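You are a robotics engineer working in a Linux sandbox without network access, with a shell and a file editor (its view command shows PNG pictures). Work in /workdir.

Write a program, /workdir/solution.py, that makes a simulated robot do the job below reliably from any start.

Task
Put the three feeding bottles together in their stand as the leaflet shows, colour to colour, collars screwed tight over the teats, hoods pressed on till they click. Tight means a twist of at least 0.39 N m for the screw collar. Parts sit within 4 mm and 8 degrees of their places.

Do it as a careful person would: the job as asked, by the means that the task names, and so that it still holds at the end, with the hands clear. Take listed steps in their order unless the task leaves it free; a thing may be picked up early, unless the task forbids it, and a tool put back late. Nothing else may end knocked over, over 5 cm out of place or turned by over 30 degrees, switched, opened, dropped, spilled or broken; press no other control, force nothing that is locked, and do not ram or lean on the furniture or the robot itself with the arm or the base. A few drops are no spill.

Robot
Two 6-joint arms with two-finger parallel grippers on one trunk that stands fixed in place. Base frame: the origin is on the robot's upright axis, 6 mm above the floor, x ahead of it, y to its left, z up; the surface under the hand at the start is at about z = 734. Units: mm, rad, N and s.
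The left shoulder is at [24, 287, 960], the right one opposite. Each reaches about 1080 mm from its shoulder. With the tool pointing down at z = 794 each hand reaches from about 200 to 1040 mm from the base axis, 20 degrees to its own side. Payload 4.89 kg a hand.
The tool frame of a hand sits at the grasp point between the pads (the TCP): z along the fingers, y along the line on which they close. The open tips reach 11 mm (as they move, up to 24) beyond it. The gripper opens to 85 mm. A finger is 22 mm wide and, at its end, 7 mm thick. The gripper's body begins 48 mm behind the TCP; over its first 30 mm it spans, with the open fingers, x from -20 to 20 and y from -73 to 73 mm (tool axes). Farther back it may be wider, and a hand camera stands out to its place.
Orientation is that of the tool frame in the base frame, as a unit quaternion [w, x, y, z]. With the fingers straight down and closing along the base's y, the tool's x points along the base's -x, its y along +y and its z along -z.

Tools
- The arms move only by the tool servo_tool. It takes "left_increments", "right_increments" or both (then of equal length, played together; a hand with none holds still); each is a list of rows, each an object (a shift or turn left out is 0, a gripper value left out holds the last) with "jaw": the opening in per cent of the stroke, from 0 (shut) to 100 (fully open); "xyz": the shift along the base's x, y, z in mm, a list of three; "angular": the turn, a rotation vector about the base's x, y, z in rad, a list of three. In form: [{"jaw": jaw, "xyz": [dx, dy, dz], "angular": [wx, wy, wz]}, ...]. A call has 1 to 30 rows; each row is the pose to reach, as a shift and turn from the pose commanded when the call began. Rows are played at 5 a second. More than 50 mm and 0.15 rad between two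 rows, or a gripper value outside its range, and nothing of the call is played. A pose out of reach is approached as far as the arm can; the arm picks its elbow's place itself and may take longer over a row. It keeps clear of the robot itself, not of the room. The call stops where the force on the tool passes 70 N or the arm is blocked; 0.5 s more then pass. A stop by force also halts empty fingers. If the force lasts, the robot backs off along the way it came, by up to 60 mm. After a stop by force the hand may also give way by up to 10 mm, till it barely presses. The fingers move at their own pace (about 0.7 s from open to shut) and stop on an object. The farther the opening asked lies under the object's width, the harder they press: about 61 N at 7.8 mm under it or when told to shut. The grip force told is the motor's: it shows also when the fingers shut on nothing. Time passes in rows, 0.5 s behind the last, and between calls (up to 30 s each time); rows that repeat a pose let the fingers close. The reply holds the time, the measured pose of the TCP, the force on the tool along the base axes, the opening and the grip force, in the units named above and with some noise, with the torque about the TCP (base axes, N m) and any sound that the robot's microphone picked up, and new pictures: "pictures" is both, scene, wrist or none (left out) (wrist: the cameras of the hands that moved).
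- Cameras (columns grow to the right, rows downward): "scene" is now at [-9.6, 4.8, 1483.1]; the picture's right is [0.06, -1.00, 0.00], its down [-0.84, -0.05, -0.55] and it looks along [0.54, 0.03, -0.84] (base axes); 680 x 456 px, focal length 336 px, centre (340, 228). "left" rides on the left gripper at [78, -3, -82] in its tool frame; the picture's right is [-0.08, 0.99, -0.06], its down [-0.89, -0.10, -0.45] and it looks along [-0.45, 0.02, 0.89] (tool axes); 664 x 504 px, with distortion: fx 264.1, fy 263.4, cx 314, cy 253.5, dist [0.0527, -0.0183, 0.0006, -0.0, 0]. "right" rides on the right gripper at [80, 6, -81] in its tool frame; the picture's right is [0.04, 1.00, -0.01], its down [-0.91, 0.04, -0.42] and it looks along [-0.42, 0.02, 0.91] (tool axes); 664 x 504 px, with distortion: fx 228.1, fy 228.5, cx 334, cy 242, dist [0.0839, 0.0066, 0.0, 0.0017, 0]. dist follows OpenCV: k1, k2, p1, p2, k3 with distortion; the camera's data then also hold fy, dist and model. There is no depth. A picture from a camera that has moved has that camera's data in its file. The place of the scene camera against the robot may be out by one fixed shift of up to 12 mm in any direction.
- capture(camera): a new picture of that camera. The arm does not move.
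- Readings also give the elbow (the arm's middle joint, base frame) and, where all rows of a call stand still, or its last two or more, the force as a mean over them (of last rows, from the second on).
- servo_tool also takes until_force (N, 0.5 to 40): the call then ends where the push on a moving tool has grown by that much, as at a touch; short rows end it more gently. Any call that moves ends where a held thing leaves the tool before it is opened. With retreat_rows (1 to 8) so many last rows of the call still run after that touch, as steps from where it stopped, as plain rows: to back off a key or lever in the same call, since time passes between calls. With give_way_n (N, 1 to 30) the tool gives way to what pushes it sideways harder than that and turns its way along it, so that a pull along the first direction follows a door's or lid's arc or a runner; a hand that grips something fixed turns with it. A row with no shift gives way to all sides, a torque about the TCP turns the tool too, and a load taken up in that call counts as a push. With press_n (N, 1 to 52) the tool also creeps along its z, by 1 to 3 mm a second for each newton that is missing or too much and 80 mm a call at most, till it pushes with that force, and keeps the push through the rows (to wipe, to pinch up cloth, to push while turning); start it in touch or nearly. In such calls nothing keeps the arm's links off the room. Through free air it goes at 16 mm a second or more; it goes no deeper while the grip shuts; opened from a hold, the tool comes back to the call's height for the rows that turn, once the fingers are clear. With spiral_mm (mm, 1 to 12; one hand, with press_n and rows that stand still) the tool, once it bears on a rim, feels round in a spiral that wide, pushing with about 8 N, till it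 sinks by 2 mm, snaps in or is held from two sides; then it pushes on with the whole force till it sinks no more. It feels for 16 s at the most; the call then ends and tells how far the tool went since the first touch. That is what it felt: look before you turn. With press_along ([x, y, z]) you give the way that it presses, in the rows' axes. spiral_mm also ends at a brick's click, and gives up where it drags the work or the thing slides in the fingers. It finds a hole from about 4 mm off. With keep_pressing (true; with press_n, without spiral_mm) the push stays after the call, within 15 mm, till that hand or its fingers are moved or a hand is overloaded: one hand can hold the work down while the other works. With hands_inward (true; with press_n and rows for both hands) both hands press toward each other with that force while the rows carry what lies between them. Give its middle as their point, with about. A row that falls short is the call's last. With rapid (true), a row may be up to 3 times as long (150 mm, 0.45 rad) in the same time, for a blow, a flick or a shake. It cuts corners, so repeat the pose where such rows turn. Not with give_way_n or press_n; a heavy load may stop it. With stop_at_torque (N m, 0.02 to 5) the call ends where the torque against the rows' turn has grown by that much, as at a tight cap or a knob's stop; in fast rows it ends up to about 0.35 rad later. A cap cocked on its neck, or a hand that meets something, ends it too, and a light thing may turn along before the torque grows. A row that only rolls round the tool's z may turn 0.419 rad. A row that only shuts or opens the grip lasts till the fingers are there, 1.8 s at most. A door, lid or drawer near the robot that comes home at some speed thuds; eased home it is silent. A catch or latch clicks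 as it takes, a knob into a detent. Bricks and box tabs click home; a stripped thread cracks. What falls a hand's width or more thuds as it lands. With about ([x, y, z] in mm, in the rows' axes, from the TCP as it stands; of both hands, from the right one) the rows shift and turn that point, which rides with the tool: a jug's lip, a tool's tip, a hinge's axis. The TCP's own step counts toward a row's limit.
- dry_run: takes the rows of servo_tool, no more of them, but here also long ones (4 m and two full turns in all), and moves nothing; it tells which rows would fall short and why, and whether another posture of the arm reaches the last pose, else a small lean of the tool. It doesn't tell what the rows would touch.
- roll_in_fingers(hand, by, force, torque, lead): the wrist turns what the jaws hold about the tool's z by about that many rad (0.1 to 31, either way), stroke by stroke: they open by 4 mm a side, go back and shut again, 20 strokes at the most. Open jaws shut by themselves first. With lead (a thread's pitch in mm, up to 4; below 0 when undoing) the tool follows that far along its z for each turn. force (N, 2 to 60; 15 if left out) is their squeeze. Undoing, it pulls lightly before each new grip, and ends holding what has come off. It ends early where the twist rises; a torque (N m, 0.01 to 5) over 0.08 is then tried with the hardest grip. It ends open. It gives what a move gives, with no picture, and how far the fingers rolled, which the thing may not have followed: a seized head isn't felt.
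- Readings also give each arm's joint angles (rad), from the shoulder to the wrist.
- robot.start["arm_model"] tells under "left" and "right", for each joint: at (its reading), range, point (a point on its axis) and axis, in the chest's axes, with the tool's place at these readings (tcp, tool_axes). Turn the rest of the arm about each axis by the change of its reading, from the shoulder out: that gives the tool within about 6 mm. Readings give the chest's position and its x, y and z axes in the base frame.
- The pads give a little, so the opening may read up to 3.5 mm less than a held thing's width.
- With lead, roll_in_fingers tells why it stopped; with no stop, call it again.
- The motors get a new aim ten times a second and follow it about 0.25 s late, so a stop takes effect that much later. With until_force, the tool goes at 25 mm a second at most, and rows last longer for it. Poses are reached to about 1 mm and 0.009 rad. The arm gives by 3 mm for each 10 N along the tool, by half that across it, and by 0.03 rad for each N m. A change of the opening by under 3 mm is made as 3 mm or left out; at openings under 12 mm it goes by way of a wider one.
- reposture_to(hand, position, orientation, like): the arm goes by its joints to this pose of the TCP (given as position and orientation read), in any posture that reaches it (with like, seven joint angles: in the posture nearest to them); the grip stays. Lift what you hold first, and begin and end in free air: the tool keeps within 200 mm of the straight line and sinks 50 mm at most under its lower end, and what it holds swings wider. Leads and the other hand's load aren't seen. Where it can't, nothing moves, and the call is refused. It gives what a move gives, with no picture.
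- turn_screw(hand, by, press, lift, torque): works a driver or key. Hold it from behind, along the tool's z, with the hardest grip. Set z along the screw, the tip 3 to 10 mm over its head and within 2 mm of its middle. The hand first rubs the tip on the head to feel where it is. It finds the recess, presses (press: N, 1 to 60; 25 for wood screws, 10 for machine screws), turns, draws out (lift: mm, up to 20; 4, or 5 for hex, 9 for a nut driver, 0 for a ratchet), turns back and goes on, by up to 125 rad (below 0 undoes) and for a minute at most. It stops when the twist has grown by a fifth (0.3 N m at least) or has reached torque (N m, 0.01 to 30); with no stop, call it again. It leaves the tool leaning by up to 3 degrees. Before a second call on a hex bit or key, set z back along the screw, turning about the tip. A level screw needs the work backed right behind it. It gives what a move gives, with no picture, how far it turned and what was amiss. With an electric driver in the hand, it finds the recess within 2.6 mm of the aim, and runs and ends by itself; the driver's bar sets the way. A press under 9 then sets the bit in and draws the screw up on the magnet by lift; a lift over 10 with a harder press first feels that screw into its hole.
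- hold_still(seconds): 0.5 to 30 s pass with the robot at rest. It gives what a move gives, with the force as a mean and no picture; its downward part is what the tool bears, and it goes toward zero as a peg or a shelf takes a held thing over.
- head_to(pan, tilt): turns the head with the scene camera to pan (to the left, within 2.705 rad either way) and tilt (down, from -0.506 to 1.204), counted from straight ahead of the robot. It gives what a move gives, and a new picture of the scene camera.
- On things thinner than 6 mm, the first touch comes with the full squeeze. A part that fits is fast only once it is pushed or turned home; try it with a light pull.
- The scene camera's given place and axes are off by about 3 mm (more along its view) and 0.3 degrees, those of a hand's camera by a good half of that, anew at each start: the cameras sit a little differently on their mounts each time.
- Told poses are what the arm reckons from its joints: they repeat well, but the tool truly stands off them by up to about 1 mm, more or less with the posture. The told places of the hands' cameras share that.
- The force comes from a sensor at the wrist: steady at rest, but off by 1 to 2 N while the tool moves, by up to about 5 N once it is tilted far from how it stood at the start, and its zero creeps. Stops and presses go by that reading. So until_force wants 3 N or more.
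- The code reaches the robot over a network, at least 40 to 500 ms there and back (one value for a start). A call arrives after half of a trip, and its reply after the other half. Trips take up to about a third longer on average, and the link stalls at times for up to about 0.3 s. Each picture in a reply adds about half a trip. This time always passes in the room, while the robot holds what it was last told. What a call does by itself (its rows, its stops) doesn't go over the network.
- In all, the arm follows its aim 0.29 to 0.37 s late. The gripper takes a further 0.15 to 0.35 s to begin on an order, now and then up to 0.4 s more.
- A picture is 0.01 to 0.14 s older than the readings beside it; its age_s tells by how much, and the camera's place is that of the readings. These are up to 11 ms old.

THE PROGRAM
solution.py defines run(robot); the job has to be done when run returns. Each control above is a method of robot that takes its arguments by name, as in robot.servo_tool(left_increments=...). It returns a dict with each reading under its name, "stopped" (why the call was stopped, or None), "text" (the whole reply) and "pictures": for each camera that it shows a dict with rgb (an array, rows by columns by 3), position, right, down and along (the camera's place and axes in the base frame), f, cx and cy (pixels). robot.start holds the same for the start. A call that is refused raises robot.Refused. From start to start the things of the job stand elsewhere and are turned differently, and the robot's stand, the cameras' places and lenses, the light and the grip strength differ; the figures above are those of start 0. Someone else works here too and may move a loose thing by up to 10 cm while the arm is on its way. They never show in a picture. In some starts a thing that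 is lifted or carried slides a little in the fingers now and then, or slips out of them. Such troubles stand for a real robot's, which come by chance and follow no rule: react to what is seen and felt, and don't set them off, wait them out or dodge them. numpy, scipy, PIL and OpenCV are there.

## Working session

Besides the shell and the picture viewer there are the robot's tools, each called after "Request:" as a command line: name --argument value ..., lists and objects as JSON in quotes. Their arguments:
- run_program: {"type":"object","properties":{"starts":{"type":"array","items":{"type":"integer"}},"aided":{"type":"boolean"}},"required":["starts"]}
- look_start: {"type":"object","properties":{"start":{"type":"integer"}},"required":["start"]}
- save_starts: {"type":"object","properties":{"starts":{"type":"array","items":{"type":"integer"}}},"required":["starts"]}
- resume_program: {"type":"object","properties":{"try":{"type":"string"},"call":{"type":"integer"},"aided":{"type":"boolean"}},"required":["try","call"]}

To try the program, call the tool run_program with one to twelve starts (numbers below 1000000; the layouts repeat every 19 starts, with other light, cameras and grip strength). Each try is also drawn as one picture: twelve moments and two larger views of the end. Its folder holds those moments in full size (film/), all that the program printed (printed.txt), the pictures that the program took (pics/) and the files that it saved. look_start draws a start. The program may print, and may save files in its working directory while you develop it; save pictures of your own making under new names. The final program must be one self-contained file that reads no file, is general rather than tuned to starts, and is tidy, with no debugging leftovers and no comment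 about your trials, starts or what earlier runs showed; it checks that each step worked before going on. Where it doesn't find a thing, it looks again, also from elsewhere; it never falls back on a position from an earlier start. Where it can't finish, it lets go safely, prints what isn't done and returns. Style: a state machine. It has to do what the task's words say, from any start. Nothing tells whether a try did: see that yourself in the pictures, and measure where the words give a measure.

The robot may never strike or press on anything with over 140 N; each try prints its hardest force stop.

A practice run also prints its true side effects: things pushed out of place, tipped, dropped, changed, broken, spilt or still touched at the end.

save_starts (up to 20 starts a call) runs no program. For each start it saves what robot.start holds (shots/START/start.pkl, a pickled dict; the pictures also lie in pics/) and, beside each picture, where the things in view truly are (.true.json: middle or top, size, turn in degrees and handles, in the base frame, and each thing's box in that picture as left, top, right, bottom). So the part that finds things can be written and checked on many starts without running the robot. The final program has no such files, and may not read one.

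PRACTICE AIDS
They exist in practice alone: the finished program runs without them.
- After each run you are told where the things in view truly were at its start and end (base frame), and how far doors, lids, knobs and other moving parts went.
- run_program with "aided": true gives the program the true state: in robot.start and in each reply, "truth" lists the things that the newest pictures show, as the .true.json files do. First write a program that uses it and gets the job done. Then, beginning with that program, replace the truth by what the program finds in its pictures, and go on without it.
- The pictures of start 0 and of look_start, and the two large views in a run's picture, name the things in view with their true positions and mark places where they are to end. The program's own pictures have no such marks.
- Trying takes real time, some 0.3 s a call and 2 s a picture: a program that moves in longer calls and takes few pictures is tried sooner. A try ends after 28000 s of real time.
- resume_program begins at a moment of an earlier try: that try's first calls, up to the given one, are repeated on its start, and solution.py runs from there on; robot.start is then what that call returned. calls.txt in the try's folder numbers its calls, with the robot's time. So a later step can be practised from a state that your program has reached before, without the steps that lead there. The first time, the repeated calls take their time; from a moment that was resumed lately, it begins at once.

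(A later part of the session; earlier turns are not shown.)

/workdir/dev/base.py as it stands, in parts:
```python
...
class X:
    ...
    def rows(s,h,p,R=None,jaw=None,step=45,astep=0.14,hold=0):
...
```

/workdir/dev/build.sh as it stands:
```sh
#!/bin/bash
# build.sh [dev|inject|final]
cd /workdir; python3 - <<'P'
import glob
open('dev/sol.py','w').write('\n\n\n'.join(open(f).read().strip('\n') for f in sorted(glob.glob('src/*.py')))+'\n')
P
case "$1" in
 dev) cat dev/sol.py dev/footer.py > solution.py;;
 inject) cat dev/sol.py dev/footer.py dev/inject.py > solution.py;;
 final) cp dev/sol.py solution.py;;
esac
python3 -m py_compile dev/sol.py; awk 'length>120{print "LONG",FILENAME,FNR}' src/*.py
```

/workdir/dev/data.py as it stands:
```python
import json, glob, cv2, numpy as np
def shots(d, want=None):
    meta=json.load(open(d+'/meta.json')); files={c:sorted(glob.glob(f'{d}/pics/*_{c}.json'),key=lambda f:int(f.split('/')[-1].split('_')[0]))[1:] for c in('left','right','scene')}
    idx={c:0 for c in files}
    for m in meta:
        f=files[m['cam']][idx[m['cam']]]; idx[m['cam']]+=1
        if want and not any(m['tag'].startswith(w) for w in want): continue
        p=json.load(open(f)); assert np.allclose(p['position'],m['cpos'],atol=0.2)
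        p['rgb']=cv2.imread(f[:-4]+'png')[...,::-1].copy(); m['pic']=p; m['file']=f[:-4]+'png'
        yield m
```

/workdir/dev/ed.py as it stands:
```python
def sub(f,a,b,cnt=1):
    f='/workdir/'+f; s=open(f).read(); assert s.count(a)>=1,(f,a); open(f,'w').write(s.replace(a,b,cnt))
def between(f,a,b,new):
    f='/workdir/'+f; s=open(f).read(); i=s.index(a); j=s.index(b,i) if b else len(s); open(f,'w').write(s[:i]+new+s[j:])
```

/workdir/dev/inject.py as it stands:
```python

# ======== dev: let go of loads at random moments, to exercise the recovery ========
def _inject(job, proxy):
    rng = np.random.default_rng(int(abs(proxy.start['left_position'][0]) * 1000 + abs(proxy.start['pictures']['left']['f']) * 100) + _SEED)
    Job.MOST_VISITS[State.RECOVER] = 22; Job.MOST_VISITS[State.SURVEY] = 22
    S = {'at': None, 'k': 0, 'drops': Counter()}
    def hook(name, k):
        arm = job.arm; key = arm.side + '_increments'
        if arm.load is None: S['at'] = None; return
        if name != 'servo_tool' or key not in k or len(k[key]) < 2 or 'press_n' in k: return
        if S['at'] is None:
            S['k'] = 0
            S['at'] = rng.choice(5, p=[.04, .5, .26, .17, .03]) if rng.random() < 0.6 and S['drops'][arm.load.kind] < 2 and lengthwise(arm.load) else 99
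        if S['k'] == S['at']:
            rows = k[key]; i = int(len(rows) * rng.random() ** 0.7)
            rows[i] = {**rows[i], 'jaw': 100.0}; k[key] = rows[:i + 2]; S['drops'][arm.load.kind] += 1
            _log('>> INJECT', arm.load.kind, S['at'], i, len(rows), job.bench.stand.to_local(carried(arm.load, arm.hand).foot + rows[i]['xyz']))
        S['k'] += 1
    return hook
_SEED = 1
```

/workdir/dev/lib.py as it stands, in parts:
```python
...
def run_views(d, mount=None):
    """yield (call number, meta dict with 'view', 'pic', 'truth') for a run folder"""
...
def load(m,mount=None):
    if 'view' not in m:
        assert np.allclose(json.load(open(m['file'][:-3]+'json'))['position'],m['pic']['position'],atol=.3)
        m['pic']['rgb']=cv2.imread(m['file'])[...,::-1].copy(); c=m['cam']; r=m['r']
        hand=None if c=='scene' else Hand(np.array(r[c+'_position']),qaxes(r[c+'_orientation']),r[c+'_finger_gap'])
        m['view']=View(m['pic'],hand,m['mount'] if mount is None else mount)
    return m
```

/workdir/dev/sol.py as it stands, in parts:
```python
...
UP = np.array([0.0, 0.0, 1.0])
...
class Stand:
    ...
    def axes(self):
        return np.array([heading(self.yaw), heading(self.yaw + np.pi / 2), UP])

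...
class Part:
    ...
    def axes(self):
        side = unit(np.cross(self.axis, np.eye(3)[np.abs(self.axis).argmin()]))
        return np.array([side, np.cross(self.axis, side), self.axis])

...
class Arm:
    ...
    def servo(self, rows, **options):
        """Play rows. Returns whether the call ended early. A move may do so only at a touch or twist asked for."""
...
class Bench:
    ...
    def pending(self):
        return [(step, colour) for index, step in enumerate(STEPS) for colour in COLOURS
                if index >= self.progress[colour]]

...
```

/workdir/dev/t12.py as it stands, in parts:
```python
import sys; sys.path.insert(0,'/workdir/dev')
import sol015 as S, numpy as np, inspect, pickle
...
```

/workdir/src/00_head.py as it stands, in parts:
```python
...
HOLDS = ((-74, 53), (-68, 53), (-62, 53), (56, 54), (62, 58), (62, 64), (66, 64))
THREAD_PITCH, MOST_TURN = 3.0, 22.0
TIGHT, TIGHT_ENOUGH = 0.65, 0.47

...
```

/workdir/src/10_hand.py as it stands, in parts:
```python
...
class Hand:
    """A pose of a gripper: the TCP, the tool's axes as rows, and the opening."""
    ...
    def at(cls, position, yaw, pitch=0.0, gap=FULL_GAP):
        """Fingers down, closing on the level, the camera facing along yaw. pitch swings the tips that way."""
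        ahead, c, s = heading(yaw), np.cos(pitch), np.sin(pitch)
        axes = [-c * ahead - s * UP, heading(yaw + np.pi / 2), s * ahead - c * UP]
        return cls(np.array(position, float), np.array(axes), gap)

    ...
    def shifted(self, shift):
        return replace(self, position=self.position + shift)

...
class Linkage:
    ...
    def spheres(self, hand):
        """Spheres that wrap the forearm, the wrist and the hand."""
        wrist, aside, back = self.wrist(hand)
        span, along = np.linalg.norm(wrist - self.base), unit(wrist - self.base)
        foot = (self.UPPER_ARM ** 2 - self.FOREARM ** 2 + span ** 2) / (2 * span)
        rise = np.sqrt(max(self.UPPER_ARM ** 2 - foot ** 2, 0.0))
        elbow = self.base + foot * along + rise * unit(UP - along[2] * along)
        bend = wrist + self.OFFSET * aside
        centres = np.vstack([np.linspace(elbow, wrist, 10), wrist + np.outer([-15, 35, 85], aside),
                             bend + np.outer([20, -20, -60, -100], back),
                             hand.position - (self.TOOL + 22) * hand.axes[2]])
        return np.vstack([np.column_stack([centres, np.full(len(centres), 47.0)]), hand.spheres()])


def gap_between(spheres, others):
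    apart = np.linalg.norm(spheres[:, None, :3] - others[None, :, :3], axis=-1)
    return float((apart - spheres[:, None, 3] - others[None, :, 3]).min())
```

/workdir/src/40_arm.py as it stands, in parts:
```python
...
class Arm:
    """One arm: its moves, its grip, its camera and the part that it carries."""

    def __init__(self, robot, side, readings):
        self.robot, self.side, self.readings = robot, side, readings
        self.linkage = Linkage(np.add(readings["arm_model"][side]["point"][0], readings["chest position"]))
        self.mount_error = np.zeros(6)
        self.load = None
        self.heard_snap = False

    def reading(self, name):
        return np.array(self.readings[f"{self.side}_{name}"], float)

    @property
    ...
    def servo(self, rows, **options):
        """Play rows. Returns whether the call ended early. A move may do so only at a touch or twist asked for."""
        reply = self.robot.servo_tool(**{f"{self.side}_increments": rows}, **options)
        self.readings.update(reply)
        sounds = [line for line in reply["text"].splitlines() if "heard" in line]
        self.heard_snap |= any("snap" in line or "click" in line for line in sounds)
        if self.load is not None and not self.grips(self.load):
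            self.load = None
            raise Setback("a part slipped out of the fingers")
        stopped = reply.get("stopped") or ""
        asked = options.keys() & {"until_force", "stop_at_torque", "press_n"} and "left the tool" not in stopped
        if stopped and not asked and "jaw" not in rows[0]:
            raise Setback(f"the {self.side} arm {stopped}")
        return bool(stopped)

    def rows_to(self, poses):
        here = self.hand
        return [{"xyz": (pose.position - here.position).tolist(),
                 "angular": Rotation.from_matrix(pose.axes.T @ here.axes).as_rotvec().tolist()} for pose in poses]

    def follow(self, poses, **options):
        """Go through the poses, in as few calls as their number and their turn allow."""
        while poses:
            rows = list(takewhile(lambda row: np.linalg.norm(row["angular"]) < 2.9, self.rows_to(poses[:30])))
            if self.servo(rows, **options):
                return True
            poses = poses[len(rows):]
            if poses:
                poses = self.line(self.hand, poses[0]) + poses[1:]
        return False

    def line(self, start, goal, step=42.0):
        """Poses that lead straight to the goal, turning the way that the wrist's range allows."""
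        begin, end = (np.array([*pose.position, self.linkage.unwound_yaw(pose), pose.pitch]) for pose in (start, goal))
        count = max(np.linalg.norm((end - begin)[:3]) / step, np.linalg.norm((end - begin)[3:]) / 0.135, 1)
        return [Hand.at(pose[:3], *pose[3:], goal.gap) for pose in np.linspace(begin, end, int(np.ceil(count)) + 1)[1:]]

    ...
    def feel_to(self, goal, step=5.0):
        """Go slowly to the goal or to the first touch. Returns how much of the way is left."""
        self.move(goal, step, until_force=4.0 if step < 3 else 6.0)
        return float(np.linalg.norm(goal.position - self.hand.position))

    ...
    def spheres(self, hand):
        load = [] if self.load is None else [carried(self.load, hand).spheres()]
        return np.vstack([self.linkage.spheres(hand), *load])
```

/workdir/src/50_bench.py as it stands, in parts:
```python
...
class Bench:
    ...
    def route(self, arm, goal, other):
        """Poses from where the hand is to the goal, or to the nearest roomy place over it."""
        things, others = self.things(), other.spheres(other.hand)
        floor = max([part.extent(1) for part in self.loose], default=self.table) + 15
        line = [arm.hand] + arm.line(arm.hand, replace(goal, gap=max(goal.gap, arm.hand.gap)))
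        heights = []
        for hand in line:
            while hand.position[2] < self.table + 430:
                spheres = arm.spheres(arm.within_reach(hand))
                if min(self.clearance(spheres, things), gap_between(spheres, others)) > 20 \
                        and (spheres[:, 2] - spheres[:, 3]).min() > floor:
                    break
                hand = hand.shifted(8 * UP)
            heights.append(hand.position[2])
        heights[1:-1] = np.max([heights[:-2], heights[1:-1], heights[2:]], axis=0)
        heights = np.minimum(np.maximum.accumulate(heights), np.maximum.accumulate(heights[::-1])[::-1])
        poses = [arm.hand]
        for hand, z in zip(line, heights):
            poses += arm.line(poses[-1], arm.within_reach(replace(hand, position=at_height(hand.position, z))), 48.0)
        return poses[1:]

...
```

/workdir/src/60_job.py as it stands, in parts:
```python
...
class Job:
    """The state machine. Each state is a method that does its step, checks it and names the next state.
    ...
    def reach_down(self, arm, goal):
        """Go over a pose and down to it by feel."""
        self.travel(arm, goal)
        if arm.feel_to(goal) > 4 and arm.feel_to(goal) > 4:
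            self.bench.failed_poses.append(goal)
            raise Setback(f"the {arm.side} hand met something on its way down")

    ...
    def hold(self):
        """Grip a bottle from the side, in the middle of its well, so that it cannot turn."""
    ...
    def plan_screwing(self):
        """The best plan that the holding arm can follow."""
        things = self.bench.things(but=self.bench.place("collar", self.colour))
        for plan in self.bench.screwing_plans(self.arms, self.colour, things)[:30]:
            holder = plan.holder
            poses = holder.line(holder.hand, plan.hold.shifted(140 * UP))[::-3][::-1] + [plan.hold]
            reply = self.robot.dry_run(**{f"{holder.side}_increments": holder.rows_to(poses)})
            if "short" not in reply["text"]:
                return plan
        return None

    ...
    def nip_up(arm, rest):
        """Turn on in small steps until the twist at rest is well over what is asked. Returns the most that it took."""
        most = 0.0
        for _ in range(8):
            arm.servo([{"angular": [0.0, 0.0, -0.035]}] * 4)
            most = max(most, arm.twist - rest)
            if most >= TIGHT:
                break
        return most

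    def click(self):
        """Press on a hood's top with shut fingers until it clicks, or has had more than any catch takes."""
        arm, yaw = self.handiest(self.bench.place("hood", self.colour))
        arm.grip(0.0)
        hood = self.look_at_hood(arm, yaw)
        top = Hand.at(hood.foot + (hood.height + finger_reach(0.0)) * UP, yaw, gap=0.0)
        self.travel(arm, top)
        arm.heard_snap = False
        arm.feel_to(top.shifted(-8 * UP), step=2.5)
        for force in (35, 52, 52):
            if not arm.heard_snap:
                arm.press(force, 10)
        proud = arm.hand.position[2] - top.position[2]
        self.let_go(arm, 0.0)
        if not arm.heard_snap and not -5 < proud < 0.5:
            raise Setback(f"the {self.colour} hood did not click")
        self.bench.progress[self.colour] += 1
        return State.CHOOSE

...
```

```bash
cd /workdir
cat > /tmp/e.py <<'E'
import sys; sys.path.insert(0,'/workdir/dev')
from ed import *
between('src/10_hand.py','''        centres = np.vstack([np.linspace(elbow''','''

def gap_between''','''        centres = np.vstack([np.linspace(elbow, wrist + 10 * aside, 9), wrist + np.outer([35, 85], aside),
                             bend + np.outer([20, -20, -60, -100], back),
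                             hand.position - (self.TOOL + 22) * hand.axes[2]])
        radii = [62.0] * 8 + [74.0, 70.0] + [54.0] * 6
        return np.vstack([np.column_stack([centres, radii]), hand.spheres()])
''')
A='src/40_arm.py'
sub(A,'''    """One arm: its moves, its grip, its camera and the part that it carries."""
''','''    """One arm: its moves, its grip, its camera and the part that it carries.

    Rows count from the commanded pose, which differs from the measured one under load, so it is kept as aim.
    """
''')
sub(A,'''        self.load = None
        self.heard_snap = False
''','''        self.aim = self.hand
        self.load = None
        self.heard_snap = self.leant = False
''')
sub(A,'''        sounds = [line''','''        self.keep_aim(rows[-1], reply["stopped"] or "press_n" in options or "out of reach" in reply["text"])
        self.leant = "leant on" in reply["text"]
        sounds = [line''')
sub(A,'reply.get("stopped") or ""','reply["stopped"] or ""')
between(A,'''    def rows_to''','''    def follow''','''    def keep_aim(self, row, cut_short):
        """Move the aim on by a call's last row. Where that isn't known to hold, the measured pose stands in."""
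        turn = Rotation.from_rotvec(row.get("angular", np.zeros(3))).as_matrix()
        self.aim = Hand(self.aim.position + row.get("xyz", 0.0), self.aim.axes @ turn.T, self.hand.gap)
        free = "jaw" not in row and np.linalg.norm(self.reading("contact_force")) < 5
        if cut_short or free and np.linalg.norm(self.aim.position - self.hand.position) > 1.8:
            self.aim = self.hand

    def rows_to(self, poses):
        return [{"xyz": (pose.position - self.aim.position).tolist(),
                 "angular": Rotation.from_matrix(pose.axes.T @ self.aim.axes).as_rotvec().tolist()} for pose in poses]

''')
sub('src/50_bench.py','''        line = [arm.hand] + arm.line(arm.hand, replace(goal, gap=max(goal.gap, arm.hand.gap)))
        heights = []
''','''        line, heights = [arm.hand], []
        tilted = [hand for hand in (arm.hand, goal) if abs(hand.pitch) > 0.6 and abs(arm.hand.yaw - goal.yaw) > 0.3]
        for hand in [Hand.at(hand.position, hand.yaw) for hand in tilted] + [goal]:
            line += arm.line(line[-1], replace(hand, gap=max(goal.gap, arm.hand.gap)))
''')
sub('src/50_bench.py','''or to the nearest roomy place over it."""''','''or to the nearest roomy place over it.

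        The hand turns only while it is about upright, or its camera could meet the forearm.
        """''')
J='src/60_job.py'
sub(J,'''        if arm.feel_to(goal) > 4 and arm.feel_to(goal) > 4:
''','''        if arm.feel_to(goal) > 4 and (arm.leant or arm.feel_to(goal) > 4) or arm.leant:
''')
sub(J,'''            poses = holder.line(holder.hand, plan.hold.shifted(140 * UP))[::-3][::-1] + [plan.hold]
''','''            poses = self.bench.route(holder, plan.hold, plan.turner)
            poses = poses[::-1 - len(poses) // 25][::-1] + [plan.hold]
''')
E
python3 /tmp/e.py; dev/build.sh dev; cd dev; python3 t9.py
```

```text
0 grasp 28.0 [ 552. -280.] 115:l rel-126 p56 room25 sl123 btw10 st0.8 | 27:r rel73 p62 room12 sl80 btw10 st1.6 | 334:l rel23 p56 room26 sl185 btw10 st1.2 2.0
1 grasp 22.0 [609.   7.] 364:r rel-64 p-74 room19 sl70 btw18 st1.2 | 38:l rel8 p-74 room13 sl126 btw13 st1.6 | 298:l rel39 p-74 room18 sl184 btw14 st1.6 2.1
2 grasp 22.0 [855.  15.] 191:l rel-89 p56 room22 sl88 btw7 st1.2 | 12:l rel51 p62 room9 sl98 btw7 st1.6 | 18:l rel65 p56 room16 sl9 btw3 st1.6 1.1
3 grasp 30.0 [ 338. -296.] 366:l rel-42 p62 room17 sl193 btw11 st1.6 | 26:l rel65 p-74 room14 sl63 btw6 st1.6 | 122:r rel116 p56 room27 sl128 btw11 st1.2 1.8
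4 grasp 29.0 [ 643. -424.] 181:l rel71 p-74 room17 sl40 btw19 st1.6 | 2:r rel-45 p56 room7 sl193 btw9 st1.2 | 258:r rel-55 p-74 room18 sl111 btw18 st1.2 1.6
5 grasp 30.0 [623. 373.] 378:r rel81 p62 room19 sl63 btw12 st1.6 | 30:r rel-68 p66 room14 sl77 btw9 st1.6 | 220:l rel34 p-74 room20 sl82 btw14 st1.6 2.0
6 grasp 29.0 [ 586. -281.] 281:l rel68 p-74 room17 sl52 btw17 st1.6 | 26:l rel35 p62 room10 sl220 btw8 st1.6 | 242:r rel-57 p-74 room17 sl99 btw16 st1.6 1.9
7 grasp 29.0 [332. 256.] 287:l rel65 p-74 room19 sl65 btw14 st1.6 | 50:l rel27 p-68 room14 sl186 btw6 st1.6 | 295:r rel-56 p-74 room20 sl106 btw13 st1.6 2.2
8 grasp 23.0 [433. 176.] 253:l rel58 p-74 room18 sl95 btw16 st1.2 | 24:r rel-23 p62 room10 sl274 btw8 st1.6 | 148:r rel-69 p-74 room15 sl49 btw19 st1.6 1.7
9 grasp 28.0 [510.  19.] 337:l rel60 p-74 room19 sl88 btw18 st1.2 | 23:l rel52 p66 room12 sl141 btw8 st1.6 | 196:r rel-58 p-74 room18 sl95 btw16 st1.6 1.8
10 grasp 24.0 [ 589. -116.] 350:l rel68 p-74 room18 sl49 btw17 st1.2 | 25:l rel69 p62 room10 sl90 btw8 st1.6 | 280:r rel-65 p-74 room17 sl62 btw20 st1.6 2.2
11 grasp 28.0 [527.  86.] 223:r rel-37 p56 room21 sl208 btw6 st1.6 | 23:r rel83 p62 room9 sl61 btw6 st1.6 | 243:l rel51 p-74 room17 sl103 btw17 st1.2 2.0
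12 grasp 26.0 [691. 101.] 302:r rel-57 p-74 room18 sl98 btw20 st1.2 | 52:r rel-29 p-74 room11 sl113 btw14 st1.6 | 351:l rel60 p-74 room17 sl86 btw12 st1.6 2.2
13 grasp 23.0 [578. 383.] 342:l rel67 p-74 room18 sl57 btw13 st1.6 | 32:l rel54 p66 room12 sl132 btw7 st1.6 | 213:r rel-59 p-74 room18 sl91 btw16 st1.6 2.0
14 grasp 28.0 [ 359. -414.] 306:r rel-68 p-74 room18 sl52 btw17 st1.6 | 56:r rel-29 p-68 room12 sl195 btw9 st1.6 | 362:l rel62 p-74 room18 sl78 btw21 st1.6 2.4
15 grasp 30.0 [ 500. -465.] 313:r rel-70 p-74 room16 sl45 btw17 st1.6 | 24:r rel-64 p62 room9 sl106 btw6 st1.6 | 322:l rel63 p-74 room16 sl71 btw11 st1.6 2.3
16 grasp 29.0 [535. 472.] 139:r rel-67 p-74 room17 sl56 btw20 st0.8 | 19:l rel-96 p62 room10 sl59 btw8 st1.6 | 232:r rel-24 p56 room23 sl236 btw8 st1.2 2.1
17 grasp 22.0 [507. 168.] 305:l rel50 p-74 room19 sl110 btw17 st1.2 | 28:r rel-44 p62 room12 sl154 btw11 st1.6 | 250:r rel-66 p-74 room19 sl61 btw18 st1.6 1.9
18 grasp 27.0 [ 586. -139.] 400:l rel67 p-74 room19 sl54 btw15 st1.6 | 63:l rel30 p-74 room14 sl71 btw14 st1.6 | 302:r rel-63 p-74 room19 sl72 btw21 st1.6 2.1
```

```bash
cd /workdir && cat > dev/t14.py <<'E'
import pickle,glob,numpy as np,sys
for d in sorted(glob.glob('/workdir/runs/'+sys.argv[1])):
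    st,rec=pickle.load(open(d+'/rec.pkl','rb')); line=[]; tot=0; prev=None
    for n,(name,k,r) in enumerate(rec,1):
        if name!='servo_tool': continue
        s='left' if 'left_increments' in k else 'right'; rows=k[s+'_increments']; j=r[s+'_joint angles'][6]
        if k.get('stop_at_torque')==0.3:
            tot+=prev[s+'_joint angles'][6]-j; F=max(globals().get('F',0),np.linalg.norm(r[s+'_contact_force']))
            if r['stopped'] or abs(r[s+'_torque'][2])>.25: line.append('S%.2f(%.2f)'%(tot,r[s+'_torque'][2]))
        elif rows[0].get('angular')==[0,0,-0.035]:
            tot+=prev[s+'_joint angles'][6]-j; line.append('%.2f'%r[s+'_torque'][2]); g=r[s+'_gripper_force']
        elif tot and len(rows)==3 and not k.keys()&{'stop_at_torque'}:
            print(d[-11:],'Fmax %2.0f'%F,'g%.0f'%globals().get('g',0),'end %.2f'%tot,*line,'crack' * any('crack' in x[2]['text'] for x in rec[:n])); line=[]; tot=0; F=0
        prev=r
E
python3 dev/t14.py '01[56]_*'
```

```text
/015_start0 Fmax  8 g60 end -14.67 S-14.64(-0.51) 0.21 0.88 
/015_start0 Fmax  9 g60 end 14.45 S14.41(0.03) 0.48 1.05 
/015_start0 Fmax  8 g60 end -14.60 S-14.54(-0.22) 0.34 0.56 1.34 
015_start11 Fmax  8 g88 end -11.72 S-11.64(0.19) -0.28 0.16 0.72 
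015_start11 Fmax  8 g89 end 11.83 S11.80(-0.39) 0.20 0.76 
015_start11 Fmax  7 g91 end -11.75 S-11.73(-0.07) 0.66 
015_start16 Fmax  6 g55 end 13.48 S13.26(-0.14) -0.12 0.26 0.32 0.53 0.33 0.62 0.74 
015_start16 Fmax  6 g56 end -13.87 S-13.83(-0.09) 0.17 1.05 
015_start16 Fmax 20 g56 end 13.32 S13.28(-0.34) 0.49 0.93 
/015_start2 Fmax 13 g90 end -12.90 S-12.84(-0.52) -0.14 0.44 0.77 
/015_start2 Fmax  9 g91 end -13.01 S-12.80(0.00) 0.06 0.17 -0.06 0.16 0.01 0.20 1.38 
/015_start2 Fmax  7 g90 end -13.25 S-13.24(-0.19) 0.83 
/015_start8 Fmax 10 g33 end -14.06 S-14.03(-0.34) 0.10 0.72 
/015_start8 Fmax  5 g33 end 13.58 S13.55(-0.16) 0.03 0.84 
/015_start8 Fmax  5 g33 end 14.15 S14.11(0.13) 0.33 1.16 
/016_start1 Fmax 19 g77 end 16.76 S16.75(0.02) 0.65 
/016_start1 Fmax  8 g77 end 16.20 S16.01(-0.09) 0.04 -0.09 -0.05 0.44 0.54 0.77 
/016_start1 Fmax  6 g77 end -16.63 S-16.59(-0.10) 0.25 0.78 
/016_start3 Fmax 17 g38 end -10.83 S-10.79(-0.12) 0.13 0.97 
/016_start3 Fmax 10 g38 end -10.89 S-10.79(-0.24) 0.05 0.22 0.38 0.70 
/016_start3 Fmax  9 g37 end 10.85 S10.80(0.26) 0.06 0.99 
/016_start4 Fmax  8 g84 end -13.20 S-13.13(0.28) 0.34 0.65 1.54 
/016_start4 Fmax  4 g85 end 12.82 S12.79(0.26) 0.55 1.51 
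/016_start4 Fmax 11 g86 end 12.98 S12.94(0.00) 0.49 0.73 
/016_start5 Fmax 48 g86 end 23.16 
/016_start5 Fmax  3 g86 end 1.22 S1.19(0.06) 0.60 0.92 
/016_start5 Fmax 45 g86 end 22.25 
/016_start5 Fmax 12 g87 end 2.79 S2.49(-0.03) 0.14 -0.09 -0.06 0.06 -0.11 0.10 -0.07 0.45 S2.76(0.09) 0.47 1.23 
/016_start5 Fmax  7 g86 end -15.29 S-15.27(-0.16) 0.73 
```

```bash
cd /workdir && grep -h -B2 " nip " runs/01[56]_*/log.txt | grep -o "Tz [-0-9.]*\|j7 [-0-9.]*\|nip" | tr '\n' ' ' | sed 's/nip /\n/g; s/Tz //g'
```

```text
0.88 j7 -0.312 0.66 j7 -0.312 
1.05 j7 -0.653 1.02 j7 -0.654 
1.34 j7 0.609 1.08 j7 0.611 
0.72 j7 0.506 0.58 j7 0.508 
0.76 j7 -1.033 0.78 j7 -1.033 
0.66 j7 0.325 0.65 j7 0.326 
0.74 j7 -0.471 0.42 j7 -0.478 
1.05 j7 -0.531 0.82 j7 -0.529 
0.93 j7 1.286 0.93 j7 1.285 
0.77 j7 -2.093 0.63 j7 -2.091 
1.38 j7 -0.578 1.12 j7 -0.574 
0.83 j7 -0.56 0.14 j7 -0.56 
0.72 j7 -0.463 0.65 j7 -0.461 
0.84 j7 0.62 0.48 j7 0.62 
1.16 j7 -1.14 0.93 j7 -1.141 
0.65 j7 -1.232 0.63 j7 -1.232 
0.77 j7 0.614 0.43 j7 0.613 
0.78 j7 -0.307 0.91 j7 -0.307 
0.97 j7 -1.354 0.92 j7 -1.353 
0.7 j7 0.307 0.98 j7 0.311 
0.99 j7 -1.25 0.94 j7 -1.251 
1.54 j7 -1.169 1.34 j7 -1.162 
1.51 j7 0.951 1.39 j7 0.951 
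0.73 j7 -1.196 0.66 j7 -1.199 
0.92 j7 1.58 1.09 j7 1.58 
0.45 j7 -0.557 0.0 j7 -0.56 
1.23 j7 0.548 0.99 j7 0.546 
0.73 j7 -0.124 0.56 j7 -0.124 
```

```bash
cd /workdir && for s in 1 3; do grep -v '    \. ' runs/016_start$s/log.txt | grep "INJECT\|SETBACK\|pose\|gripped\|SET_DOWN\|lowered False\|found [0-9]" | cut -c1-150 | awk '{k=$3} /INJECT|SETBACK|SET_DOWN|lowered|False/{print; next} /pose/{ if ($0 !~ /tilt 0.0/) {print; p=1} else p=0; next} /gripped/{if(p)print}' | grep -v "slipped out"; echo; done
```

```text
49 t117 >> INJECT bottle 1 8 14 [ 72.2  29.  117.4]
118 t260 >> INJECT bottle 1 5 8 [-26.4 -76.7  94.9]
147 t329 pose blue bottle [518.6 -26.3 772. ] tilt 90.8 ERR [-0.4 -1.3 -1. ] truetilt 89 0.81
152 t340 pose blue bottle [518.5 -26.3 772. ] tilt 90.8 ERR [-0.5 -1.3 -1. ] truetilt 89 0.77
155 t353 gripped pitch -47 53.2 [41.   0.  48.9] [-0.7 -0.  -0.7]
156 t354 == SET_DOWN bottle blue left
191 t416 >> INJECT teat 2 3 4 [ 90.1   6.4 126.7]
220 t484 pose amber teat [448.8 188.4 861. ] tilt 81.9 ERR [-1.2 -0.6 -0. ] truetilt 84 0.83
225 t496 pose amber teat [448.6 188.5 861. ] tilt 81.9 ERR [-1.4 -0.5 -0. ] truetilt 84 0.86
228 t508 gripped pitch 26 40.7 [-11.3   0.   15.3] [ 0.8 -0.  -0.6]
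229 t509 == SET_DOWN teat green left
232 t517 !! SETBACK the left hand met something on its way down
234 t521 == SET_DOWN teat green left
264 t586 pose green bottle [666.4 167.9 772.3] tilt 87.6 ERR [-0.6 -1.1 -0.7] truetilt 89 0.81
270 t603 pose green bottle [666.5 167.9 772.3] tilt 87.6 ERR [-0.5 -1.1 -0.7] truetilt 89 0.69
273 t612 gripped pitch 4 53.6 [-47.9   0.   11.9] [ 1.  -0.  -0.1]
274 t613 == SET_DOWN bottle green left
381 t817 >> INJECT teat 1 3 11 [171.1 106.6  88.6]
410 t886 pose amber teat [410.5 271.6 759. ] tilt 113.0 ERR [ 0.5 -0.4 -0. ] truetilt 114 0.95
415 t897 pose amber teat [410.4 271.7 759. ] tilt 113.0 ERR [ 0.4 -0.3 -0. ] truetilt 114 0.91
419 t913 gripped pitch -11 25.2 [12.9 -0.   8.4] [-1.   0.   0.2]
420 t914 == SET_DOWN teat blue right
430 t938 pose amber teat [400.9 324.5 759. ] tilt 113.0 ERR [-0.1  0.5 -0. ] truetilt 113 0.93
435 t952 pose amber teat [400.7 324.3 759. ] tilt 113.0 ERR [-0.3  0.3 -0. ] truetilt 113 0.82
439 t962 gripped pitch -55 25.6 [10.5 -0.  20. ] [-0.8 -0.  -0.5]
440 t963 == SET_DOWN teat blue left
796 t1818 >> INJECT hood 1 6 16 [ 163.4 -105.7   95.4]
831 t1888 >> INJECT hood 2 2 3 [-92.4   1.9 163.4]
860 t1946 pose pink hood [413.9  17.8 866.1] tilt 166.6 ERR [ -0.1  -3.2 -13.9] truetilt 29 0.67
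865 t1956 pose pink hood [413.4  20.  878.2] tilt 15.9 ERR [-0.6 -1.  -1.8] truetilt 29 0.51
868 t1967 gripped pitch 16 52.8 [-0.2  0.  28.6] [ 0. -0. -1.]

52 t127 >> INJECT bottle 2 2 4 [103.3   5.4 117.7]
81 t206 pose green bottle [ 625.8 -169.6  795.2] tilt 59.3 ERR [-0.2  0.4 -0.8] truetilt 61 0.91
86 t220 pose green bottle [ 625.7 -169.4  795.2] tilt 59.3 ERR [-0.3  0.6 -0.8] truetilt 61 0.90
89 t234 gripped pitch 25 56.0 [-35.8   0.   57.8] [ 0.6  0.  -0.8]
90 t235 == SET_DOWN bottle green left
141 t336 >> INJECT bottle 2 2 3 [89.7  4.6 67.1]
175 t413 >> INJECT teat 1 5 14 [-136.6   68.7  122.8]
204 t484 pose None None
204 t484 !! SETBACK the amber teat is not where it was
257 t594 >> INJECT teat 2 3 4 [  0.1   5.4 125.8]
286 t663 pose amber teat [541.7 132.1 773. ] tilt 39.3 ERR [-0.3  0.1  1. ] truetilt 40 0.84
291 t674 pose amber teat [541.6 131.7 773. ] tilt 39.3 ERR [-0.4 -0.3  1. ] truetilt 40 0.85
294 t685 gripped pitch -26 38.8 [ 2.9  0.  21.9] [-0.2  0.  -1. ]
297 t690 == SET_DOWN teat pink left
335 t770 >> INJECT collar 3 3 12 [-92.9   6.4 146.7]
576 t1352 >> INJECT hood 2 2 3 [ 92.2   6.1 162. ]
605 t1416 pose green hood [ 621.5 -187.8  865.5] tilt 169.4 ERR [  2.5   0.2 -14.5] truetilt 22 0.77
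610 t1428 pose green hood [ 619.  -188.2  879.4] tilt 14.6 ERR [-0.  -0.2 -0.6] truetilt 22 0.71
613 t1440 gripped pitch 15 56.0 [ 0.3 -0.  27.6] [ 0. -0. -1.]
629 t1463 !! SETBACK the green hood does not go in
631 t1466 == SET_DOWN hood green right
667 t1540 >> INJECT hood 3 7 9 [ 90.    3.9 127.2]
```

```bash
cd /workdir && cat > /tmp/e.py <<'E'
import sys; sys.path.insert(0,'/workdir/dev')
from ed import *
J='src/60_job.py'
between(J,'''        """Turn on in small steps''','''    def click''','''        """Turn on in small steps until the collar bears well over the twist that is asked, and does so still after a rest.

        Returns the twist that it bore, or 0 if it kept giving.
        """
        for _ in range(14):
            arm.servo([{"angular": [0.0, 0.0, -0.025]}] * 4)
            if (twist := arm.twist - rest) >= TIGHT:
                arm.servo([{"xyz": [0.0, 0.0, 0.0]}] * 3)
                if arm.twist - rest >= TIGHT_ENOUGH:
                    return min(twist, arm.twist - rest)
        return 0.0

''')
sub(J,'until the collar bears well over the twist that is asked, and does so still after a rest.','until the collar bears well over the twist asked for, even after a pause.')
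sub('src/00_head.py','3.0, 22.0','3.0, 28.0')
sub('src/00_head.py','0.65, 0.47','0.6, 0.5')
E
python3 /tmp/e.py
python3 - <<'E'
s=open('/workdir/dev/inject.py').read()
s=s.replace("    def hook(name, k):","""    once = set(); plan0 = Job.plan_screwing; seen0 = Job.progress_seen
    def plan(self):
        if self.colour == 'blue' and 'room' not in once: once.add('room'); return None
        return plan0(self)
    def seen(self, colour, view):
        done, top = seen0(self, colour, view)
        if not self.bench.pending() and colour != 'green' and once.isdisjoint({colour, 'x%d' % (_G['n'] // 12)}):
            once.add(colour); top = replace(top, foot=top.foot + [4, 0, 0])
        return done, top
    if _STATES: Job.plan_screwing = plan; Job.progress_seen = seen
    def hook(name, k):""").replace("_SEED = 1","_SEED, _STATES, _MOST = 2, True, 1").replace("[arm.load.kind] < 2","[arm.load.kind] < _MOST + (arm.load.kind == 'collar')")
open('/workdir/dev/inject.py','w').write(s)
E
dev/build.sh inject; awk '$1>=175 && $1<=230' runs/016_start3/log.txt | grep "teat\|found [0-9]" | cut -c1-150
```

```text
175 t413 == SEAT teat green left
175 t413 >> INJECT teat 1 5 14 [-136.6   68.7  122.8]
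176 t416 == RECOVER teat green left
177 t420 == INSPECT teat green left
185 t433 == SURVEY teat green left
198 t458 found amber teat [399.3  18.6 768. ] tilt 0.0 ERR [0.3 0.6 0. ] truetilt 0 0.96
198 t458 found amber teat [726.6 206.9 768. ] tilt 0.0 ERR [ 0.6 -1.1  0. ] truetilt 0 0.92
198 t458 found amber teat [541.8 129.5 771.9] tilt 52.0 ERR [-0.2 -2.5 -0.1] truetilt 40 0.89
198 t458 found 9 of 9 True
198 t458 == PICK teat green left
204 t484 !! SETBACK the amber teat is not where it was
204 t484 == RECOVER teat green left
205 t488 == INSPECT teat green left
213 t502 == SURVEY teat green left
226 t525 found amber teat [457.3  56.5 768. ] tilt 0.0 ERR [0.3 0.5 0. ] truetilt 0 0.95
226 t525 found amber teat [726.6 207.2 768. ] tilt 0.0 ERR [ 0.6 -0.8  0. ] truetilt 0 0.92
226 t525 found amber teat [541.9 129.8 771.9] tilt 52.0 ERR [-0.1 -2.2 -0.1] truetilt 40 0.89
226 t525 found 9 of 9 True
226 t525 == PICK teat green left
```

Request:
run_program --starts '[6,9,10,12]' --aided true

```text
start 6: the program ran to its end; ended at 2173 s after 938 calls; force stops 0; side effects: none; picture: runs/017_start6/film.png
truly, at the start (base frame, mm): bottle stand middle [463.0, -178.0, 747.0], turned -110.0 degrees; feeding bottle middle [524.0, 260.0, 780.0], turned -93.0 degrees; latex teat middle [384.0, -351.0, 756.0], turned -85.0 degrees; feeding bottle middle [627.0, 129.0, 780.0], turned -140.0 degrees; latex teat middle [569.0, -2.0, 756.0], turned 87.0 degrees; feeding bottle middle [480.0, 94.0, 780.0], turned -148.0 degrees; latex teat middle [372.0, 46.0, 756.0], turned -167.0 degrees; screw collar middle [339.0, -263.0, 745.0], turned -118.0 degrees; teat hood middle [586.0, -281.0, 756.0], turned 156.0 degrees; screw collar middle [402.0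, -56.0, 745.0], turned -175.0 degrees; teat hood middle [619.0, -204.0, 756.0], turned -34.0 degrees; screw collar middle [375.0, -535.0, 745.0], turned 39.0 degrees; teat hood middle [721.0, 167.0, 756.0], turned -95.0 degrees; bottle leaflet middle [812.0, -135.0, 872.0], turned -96.0 degrees
truly, at the end (base frame, mm): bottle stand middle [464.0, -177.0, 747.0], turned -110.0 degrees; feeding bottle middle [498.0, -98.0, 785.0], turned -107.0 degrees; feeding bottle middle [467.0, -178.0, 785.0], turned 91.0 degrees; feeding bottle middle [438.0, -259.0, 785.0], turned -158.0 degrees; screw collar middle [498.0, -98.0, 832.0], turned 132.0 degrees; teat hood middle [498.0, -98.0, 860.0], turned 165.0 degrees; screw collar middle [467.0, -178.0, 832.0], turned 79.0 degrees; teat hood middle [467.0, -178.0, 860.0], turned 105.0 degrees; screw collar middle [438.0, -259.0, 832.0], turned 6.0 degrees; teat hood middle [438.0, -259.0, 860.0], turned -147.0 degrees
seat: a part slipped out of the fingers
pick: the pink bottle is not where it was
pick: a part slipped out of the fingers
seat: a part slipped out of the fingers
set_down: the left hand met something on its way down
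inspect: the left hand met something on its way down
seat: a part slipped out of the fingers
seat: the green hood is not where it should be
Done.

start 9: the program ran to its end; ended at 1136 s after 484 calls; force stops 0; side effects: wr hood blue is still touched; picture: runs/017_start9/film.png
truly, at the start (base frame, mm): bottle stand middle [628.0, 19.0, 759.0], turned -77.0 degrees; feeding bottle middle [682.0, 325.0, 793.0], turned 92.0 degrees; latex teat middle [510.0, 19.0, 769.0], turned 23.0 degrees; feeding bottle middle [522.0, 277.0, 793.0], turned 135.0 degrees; latex teat middle [441.0, 312.0, 769.0], turned -2.0 degrees; feeding bottle middle [489.0, 102.0, 793.0], turned 26.0 degrees; latex teat middle [700.0, 178.0, 769.0], turned 25.0 degrees; screw collar middle [633.0, -454.0, 757.0], turned 24.0 degrees; teat hood middle [623.0, -265.0, 768.0], turned 146.0 degrees; screw collar middle [694.0, -179.0, 757.0], turned 107.0 degrees; teat hood middle [506.0, -91.0, 768.0], turned 41.0 degrees; screw collar middle [822.0, -114.0, 757.0], turned -165.0 degrees; teat hood middle [528.0, -311.0, 768.0], turned 61.0 degrees
truly, at the end (base frame, mm): bottle stand middle [629.0, 19.0, 759.0], turned -77.0 degrees; feeding bottle middle [611.0, 110.0, 800.0], turned 61.0 degrees; latex teat middle [654.0, -71.0, 866.0], turned 22.0 degrees; feeding bottle middle [632.0, 20.0, 800.0], turned 103.0 degrees; latex teat middle [612.0, 111.0, 866.0], turned 77.0 degrees; feeding bottle middle [654.0, -71.0, 800.0], turned 9.0 degrees; latex teat middle [632.0, 20.0, 866.0], turned 7.0 degrees; screw collar middle [611.0, 110.0, 849.0], turned 96.0 degrees; teat hood middle [623.0, -265.0, 768.0], turned 146.0 degrees; screw collar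 middle [632.0, 20.0, 854.0], turned 105.0 degrees; teat hood middle [658.0, 19.0, 1031.0], turned 85.0 degrees; screw collar middle [654.0, -71.0, 854.0], turned 111.0 degrees; teat hood middle [528.0, -311.0, 768.0], turned 61.0 degrees; bottle leaflet middle [984.0, -3.0, 883.0], turned -67.0 degrees
seat: a part slipped out of the fingers
seat: a part slipped out of the fingers
seat: a part slipped out of the fingers
seat: a part slipped out of the fingers
set_down: there is no room to set a part down
inspect: there is no room to set a part down
inspect: there is no room to set a part down
inspect: there is no room to set a part down
inspect: there is no room to set a part down
inspect: there is no room to set a part down
inspect: there is no room to set a part down
inspect: there is no room to set a part down
inspect: there is no room to set a part down
inspect: there is no room to set a part down
inspect: there is no room to set a part down
inspect: there is no room to set a part down
inspect: there is no room to set a part down
inspect: there is no room to set a part down
inspect: there is no room to set a part down
inspect: there is no room to set a part down
inspect: there is no room to set a part down
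inspect: there is no room to set a part down
inspect: there is no room to set a part down
end: there is no room to set a part down
Not done: tighten (blue), tighten (green), hood (pink), hood (blue), hood (green), click (pink), click (blue), click (green)

start 10: the program ran to its end; ended at 593 s after 234 calls; force stops 0; side effects: none; picture: runs/017_start10/film.png
truly, at the start (base frame, mm): bottle stand middle [475.0, -58.0, 749.0], turned -76.0 degrees; feeding bottle middle [342.0, 223.0, 781.0], turned 75.0 degrees; latex teat middle [574.0, 376.0, 758.0], turned 165.0 degrees; feeding bottle middle [583.0, 166.0, 781.0], turned -68.0 degrees; latex teat middle [748.0, -359.0, 758.0], turned 107.0 degrees; feeding bottle middle [284.0, 297.0, 781.0], turned -34.0 degrees; latex teat middle [387.0, -50.0, 758.0], turned -3.0 degrees; screw collar middle [310.0, 23.0, 746.0], turned -26.0 degrees; teat hood middle [601.0, -47.0, 757.0], turned 79.0 degrees; screw collar middle [574.0, -255.0, 746.0], turned 120.0 degrees; teat hood middle [760.0, -274.0, 757.0], turned -116.0 degrees; screw collar middle [345.0, -150.0, 746.0], turned -48.0 degrees; teat hood middle [589.0, -116.0, 757.0], turned -3.0 degrees; bottle leaflet middle [790.0, 49.0, 870.0], turned -82.0 degrees
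truly, at the end (base frame, mm): bottle stand middle [475.0, -58.0, 749.0], turned -76.0 degrees; feeding bottle middle [459.0, 29.0, 787.0], turned 59.0 degrees; latex teat middle [574.0, 376.0, 758.0], turned 165.0 degrees; feeding bottle middle [576.0, 5.0, 761.0], turned 163.0 degrees; latex teat middle [748.0, -359.0, 758.0], turned 107.0 degrees; feeding bottle middle [351.0, 242.0, 781.0], turned -94.0 degrees; latex teat middle [387.0, -50.0, 758.0], turned -3.0 degrees; screw collar middle [310.0, 23.0, 746.0], turned -26.0 degrees; teat hood middle [606.0, -49.0, 757.0], turned 78.0 degrees; screw collar middle [574.0, -255.0, 746.0], turned 120.0 degrees; teat hood middle [760.0, -274.0, 757.0], turned -116.0 degrees; screw collar middle [345.0, -150.0, 746.0], turned -48.0 degrees; teat hood middle [589.0, -116.0, 757.0], turned -3.0 degrees
seat: a part slipped out of the fingers
pick: the right hand met something on its way down
pick: the right hand met something on its way down
pick: the right hand met something on its way down
seat: the stand is not where it was
inspect: the stand is not in sight
inspect: the stand is not in sight
inspect: the stand is not in sight
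inspect: the stand is not in sight
inspect: the stand is not in sight
inspect: the stand is not in sight
inspect: the stand is not in sight
inspect: the stand is not in sight
inspect: the stand is not in sight
inspect: the stand is not in sight
inspect: the stand is not in sight
inspect: the stand is not in sight
inspect: the stand is not in sight
inspect: the stand is not in sight
inspect: the stand is not in sight
inspect: the stand is not in sight
inspect: the stand is not in sight
inspect: the stand is not in sight
Not done: bottle (blue), bottle (green), teat (pink), teat (blue), teat (green), collar (pink), collar (blue), collar (green), tighten (pink), tighten (blue), tighten (green), hood (pink), hood (blue), hood (green), click (pink), click (blue), click (green)

start 12: the program ran to its end; ended at 1615 s after 699 calls; force stops 0; side effects: none; picture: runs/017_start12/film.png
truly, at the start (base frame, mm): bottle stand middle [493.0, -36.0, 752.0], turned 77.0 degrees; feeding bottle middle [642.0, 218.0, 785.0], turned 37.0 degrees; latex teat middle [416.0, -299.0, 761.0], turned 72.0 degrees; feeding bottle middle [483.0, 288.0, 785.0], turned -147.0 degrees; latex teat middle [435.0, 372.0, 761.0], turned 154.0 degrees; feeding bottle middle [666.0, 26.0, 785.0], turned 108.0 degrees; latex teat middle [433.0, 184.0, 761.0], turned -30.0 degrees; screw collar middle [606.0, -52.0, 750.0], turned 135.0 degrees; teat hood middle [582.0, -393.0, 761.0], turned 1.0 degrees; screw collar middle [499.0, -268.0, 750.0], turned 34.0 degrees; teat hood middle [352.0, -248.0, 761.0], turned 136.0 degrees; screw collar middle [641.0, -287.0, 750.0], turned -3.0 degrees; teat hood middle [691.0, 101.0, 761.0], turned -88.0 degrees; bottle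 leaflet middle [853.0, -54.0, 864.0], turned -97.0 degrees
truly, at the end (base frame, mm): bottle stand middle [493.0, -37.0, 752.0], turned 77.0 degrees; feeding bottle middle [466.0, -122.0, 791.0], turned -22.0 degrees; feeding bottle middle [489.0, -35.0, 791.0], turned 176.0 degrees; feeding bottle middle [510.0, 50.0, 791.0], turned 62.0 degrees; screw collar middle [466.0, -122.0, 838.0], turned 12.0 degrees; teat hood middle [466.0, -122.0, 867.0], turned 48.0 degrees; screw collar middle [489.0, -35.0, 838.0], turned 39.0 degrees; teat hood middle [489.0, -35.0, 867.0], turned 168.0 degrees; screw collar middle [510.0, 50.0, 838.0], turned 134.0 degrees; teat hood middle [510.0, 50.0, 867.0], turned -19.0 degrees
seat: a part slipped out of the fingers
seat: a part slipped out of the fingers
seat: a part slipped out of the fingers
seat: a part slipped out of the fingers
Done.
```

```bash
cd /workdir; grep -v '    \. ' runs/017_start10/log.txt | grep -v "found [a-z]* \(teat\|hood\|collar\)\|RECOVER\|INSPECT" | cut -c1-190 | head -90; cat > /tmp/a.py <<'E'
import sys; sys.path.insert(0,'/workdir/dev')
from lib import *
V=run_views('/workdir/runs/017_start10'); print({n:V[n]['file'].split('/')[-1] for n in V if n>195})
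E
python3 /tmp/a.py
```

```text
0 t0 == FIND_STAND None None left
15 t36 calib right 0.93 [475.1 -57.7 734.6] 0.982 [ 0.1 -0.5 -3. ] [([475.0, -58.0, 749.0], [735.0, 762.0], 0.979)]
27 t69 calib left 0.95 [475.7 -58.5 734.8] 0.981 [-0.6  1.4 -2.6] [([475.0, -58.0, 749.0], [735.0, 762.0], 0.979)]
27 t69 == SURVEY None None left
40 t99 found blue bottle [583.3 165.  781.4] tilt 0.0 ERR [ 0.3 -1.   0.4] truetilt 0 0.87
40 t99 found pink bottle [342.8 223.6 781.4] tilt 0.0 ERR [0.8 0.6 0.4] truetilt 0 0.87
40 t99 found green bottle [284.9 298.  781.4] tilt 0.0 ERR [0.9 1.  0.4] truetilt 0 0.84
40 t99 found 12 of 12 True
40 t99 == PICK bottle pink left
46 t128 pose pink bottle [342.3 223.2 781.4] tilt 0.0 ERR [0.3 0.2 0.4] truetilt 0 0.99
49 t136 gripped pitch -0 40.0 [-0.5 -0.  98.3] [ 0.  0. -1.]
50 t137 == SEAT bottle pink left
52 t141 stand [475.1 -58.5 734.8] 0.9
52 t141 inhand (array([-0.2, -0.4, -0.4]), 'pitch -0.4', 'ERR [ 0.  -0.4  0.3] truetilt 0', '0.99')
55 t148 slid False 0.99 ERR [ 0.4 -0.4  0.1] truetilt 0
56 t153 lowered True [-0.4  0.2  0.5] 
60 t160 stand [475.2 -58.6 734.8] 0.84
60 t160 locate pink bottle [459.2  29.3 787.3] tilt 0.0 ERR [0.2 0.3 0.3] truetilt 0 shift [-0.4  0.7  0. ] 0.99
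60 t160 == PICK bottle blue left
64 t166 pose blue bottle [583.4 165.8 781.4] tilt 0.0 ERR [ 0.4 -0.2  0.4] truetilt 0 1.00
67 t174 gripped pitch 0 39.2 [ 0.5 -0.  98.9] [-0. -0. -1.]
68 t175 == SEAT bottle blue left
68 t175 >> INJECT bottle 1 3 9 [-128.9  127.8  118.7]
69 t178 !! SETBACK a part slipped out of the fingers
74 t191 stand [475.  -58.7 734.8] 0.97
74 t191 progress pink 1 -> 1 [-0.4  0.8]
76 t194 stand [475.7 -58.2 734.8] 0.89
76 t194 progress blue 0 -> 0 None
78 t198 stand [476.1 -58.1 734.8] 0.87
78 t198 progress green 0 -> 0 None
78 t198 == SURVEY bottle blue left
91 t225 found blue bottle [574.2   3.8 761.8] tilt 90.0 ERR [-1.8 -1.2  0.8] truetilt 89 0.87
91 t225 found green bottle [284.6 298.  781.4] tilt 0.0 ERR [0.6 1.  0.4] truetilt 0 0.85
91 t225 found 11 of 11 True
91 t225 == PICK bottle green right
96 t254 pose green bottle [283.4 297.4 781.4] tilt 0.0 ERR [-0.6  0.4  0.4] truetilt 0 1.00
99 t259 !! SETBACK the right hand met something on its way down
104 t274 stand [474.8 -57.7 734.8] 0.95
104 t274 progress pink 1 -> 1 [-0.3  0.7]
106 t277 stand [474.6 -57.6 734.8] 0.93
106 t277 progress blue 0 -> 0 None
108 t280 stand [474.8 -57.5 734.8] 0.94
108 t280 progress green 0 -> 0 None
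108 t280 == SURVEY bottle green right
121 t308 found blue bottle [574.2   3.9 761.8] tilt 90.0 ERR [-1.8 -1.1  0.8] truetilt 89 0.88
121 t308 found green bottle [284.7 298.  781.4] tilt 0.0 ERR [0.7 1.  0.4] truetilt 0 0.85
121 t308 found 11 of 11 True
121 t308 == PICK bottle green right
126 t338 pose green bottle [283.5 297.7 781.4] tilt 0.0 ERR [-0.5  0.7  0.4] truetilt 0 0.95
129 t343 !! SETBACK the right hand met something on its way down
134 t359 stand [474.8 -57.8 734.8] 0.97
134 t359 progress pink 1 -> 1 [-0.3  0.8]
136 t363 stand [475.  -57.9 734.8] 0.93
136 t363 progress blue 0 -> 0 None
138 t366 stand [474.7 -57.6 734.8] 0.94
138 t366 progress green 0 -> 0 None
138 t366 == SURVEY bottle green right
151 t393 found blue bottle [574.4   3.9 761.8] tilt 90.0 ERR [-1.6 -1.1  0.8] truetilt 89 0.88
151 t393 found green bottle [284.9 297.9 781.4] tilt 0.0 ERR [0.9 0.9 0.4] truetilt 0 0.85
151 t393 found 11 of 11 True
151 t393 == PICK bottle green right
156 t426 pose green bottle [283.2 297.4 781.4] tilt 0.0 ERR [-0.8  0.4  0.4] truetilt 0 0.97
159 t430 !! SETBACK the right hand met something on its way down
164 t445 stand [474.8 -57.7 734.8] 0.98
164 t445 progress pink 1 -> 1 [-0.3  0.8]
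166 t448 stand [474.8 -57.6 734.8] 0.94
166 t448 progress blue 0 -> 0 None
168 t452 stand [474.7 -57.6 734.8] 0.93
168 t452 progress green 0 -> 0 None
168 t452 == SURVEY bottle green right
181 t479 found blue bottle [574.2   3.8 761.8] tilt 90.0 ERR [-1.8 -1.2  0.8] truetilt 89 0.88
181 t479 found green bottle [285.  297.8 781.4] tilt 0.0 ERR [1.  0.8 0.4] truetilt 0 0.86
181 t479 found 11 of 11 True
181 t479 == PICK bottle green right
186 t512 pose green bottle [283.5 297.7 781.4] tilt 0.0 ERR [-0.5  0.7  0.4] truetilt 0 0.98
189 t519 gripped pitch -0 39.2 [-0.4 -0.  99.1] [ 0.  0. -1.]
190 t520 == SEAT bottle green right
192 t523 !! SETBACK the stand is not where it was
194 t526 !! SETBACK the stand is not in sight
196 t528 !! SETBACK the stand is not in sight
198 t532 !! SETBACK the stand is not in sight
200 t534 !! SETBACK the stand is not in sight
202 t537 !! SETBACK the stand is not in sight
204 t540 !! SETBACK the stand is not in sight
206 t543 !! SETBACK the stand is not in sight
208 t546 !! SETBACK the stand is not in sight
210 t549 !! SETBACK the stand is not in sight
212 t552 !! SETBACK the stand is not in sight
214 t555 !! SETBACK the stand is not in sight
216 t557 !! SETBACK the stand is not in sight
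{196: '235_right.png', 198: '238_right.png', 200: '240_right.png', 202: '242_right.png', 204: '244_right.png', 206: '246_right.png', 208: '248_right.png', 210: '250_right.png', 212: '252_right.png', 214: '254_right.png', 216: '256_right.png', 218: '259_right.png', 220: '261_right.png', 222: '263_right.png', 224: '265_right.png', 226: '267_right.png', 228: '269_right.png'}
```

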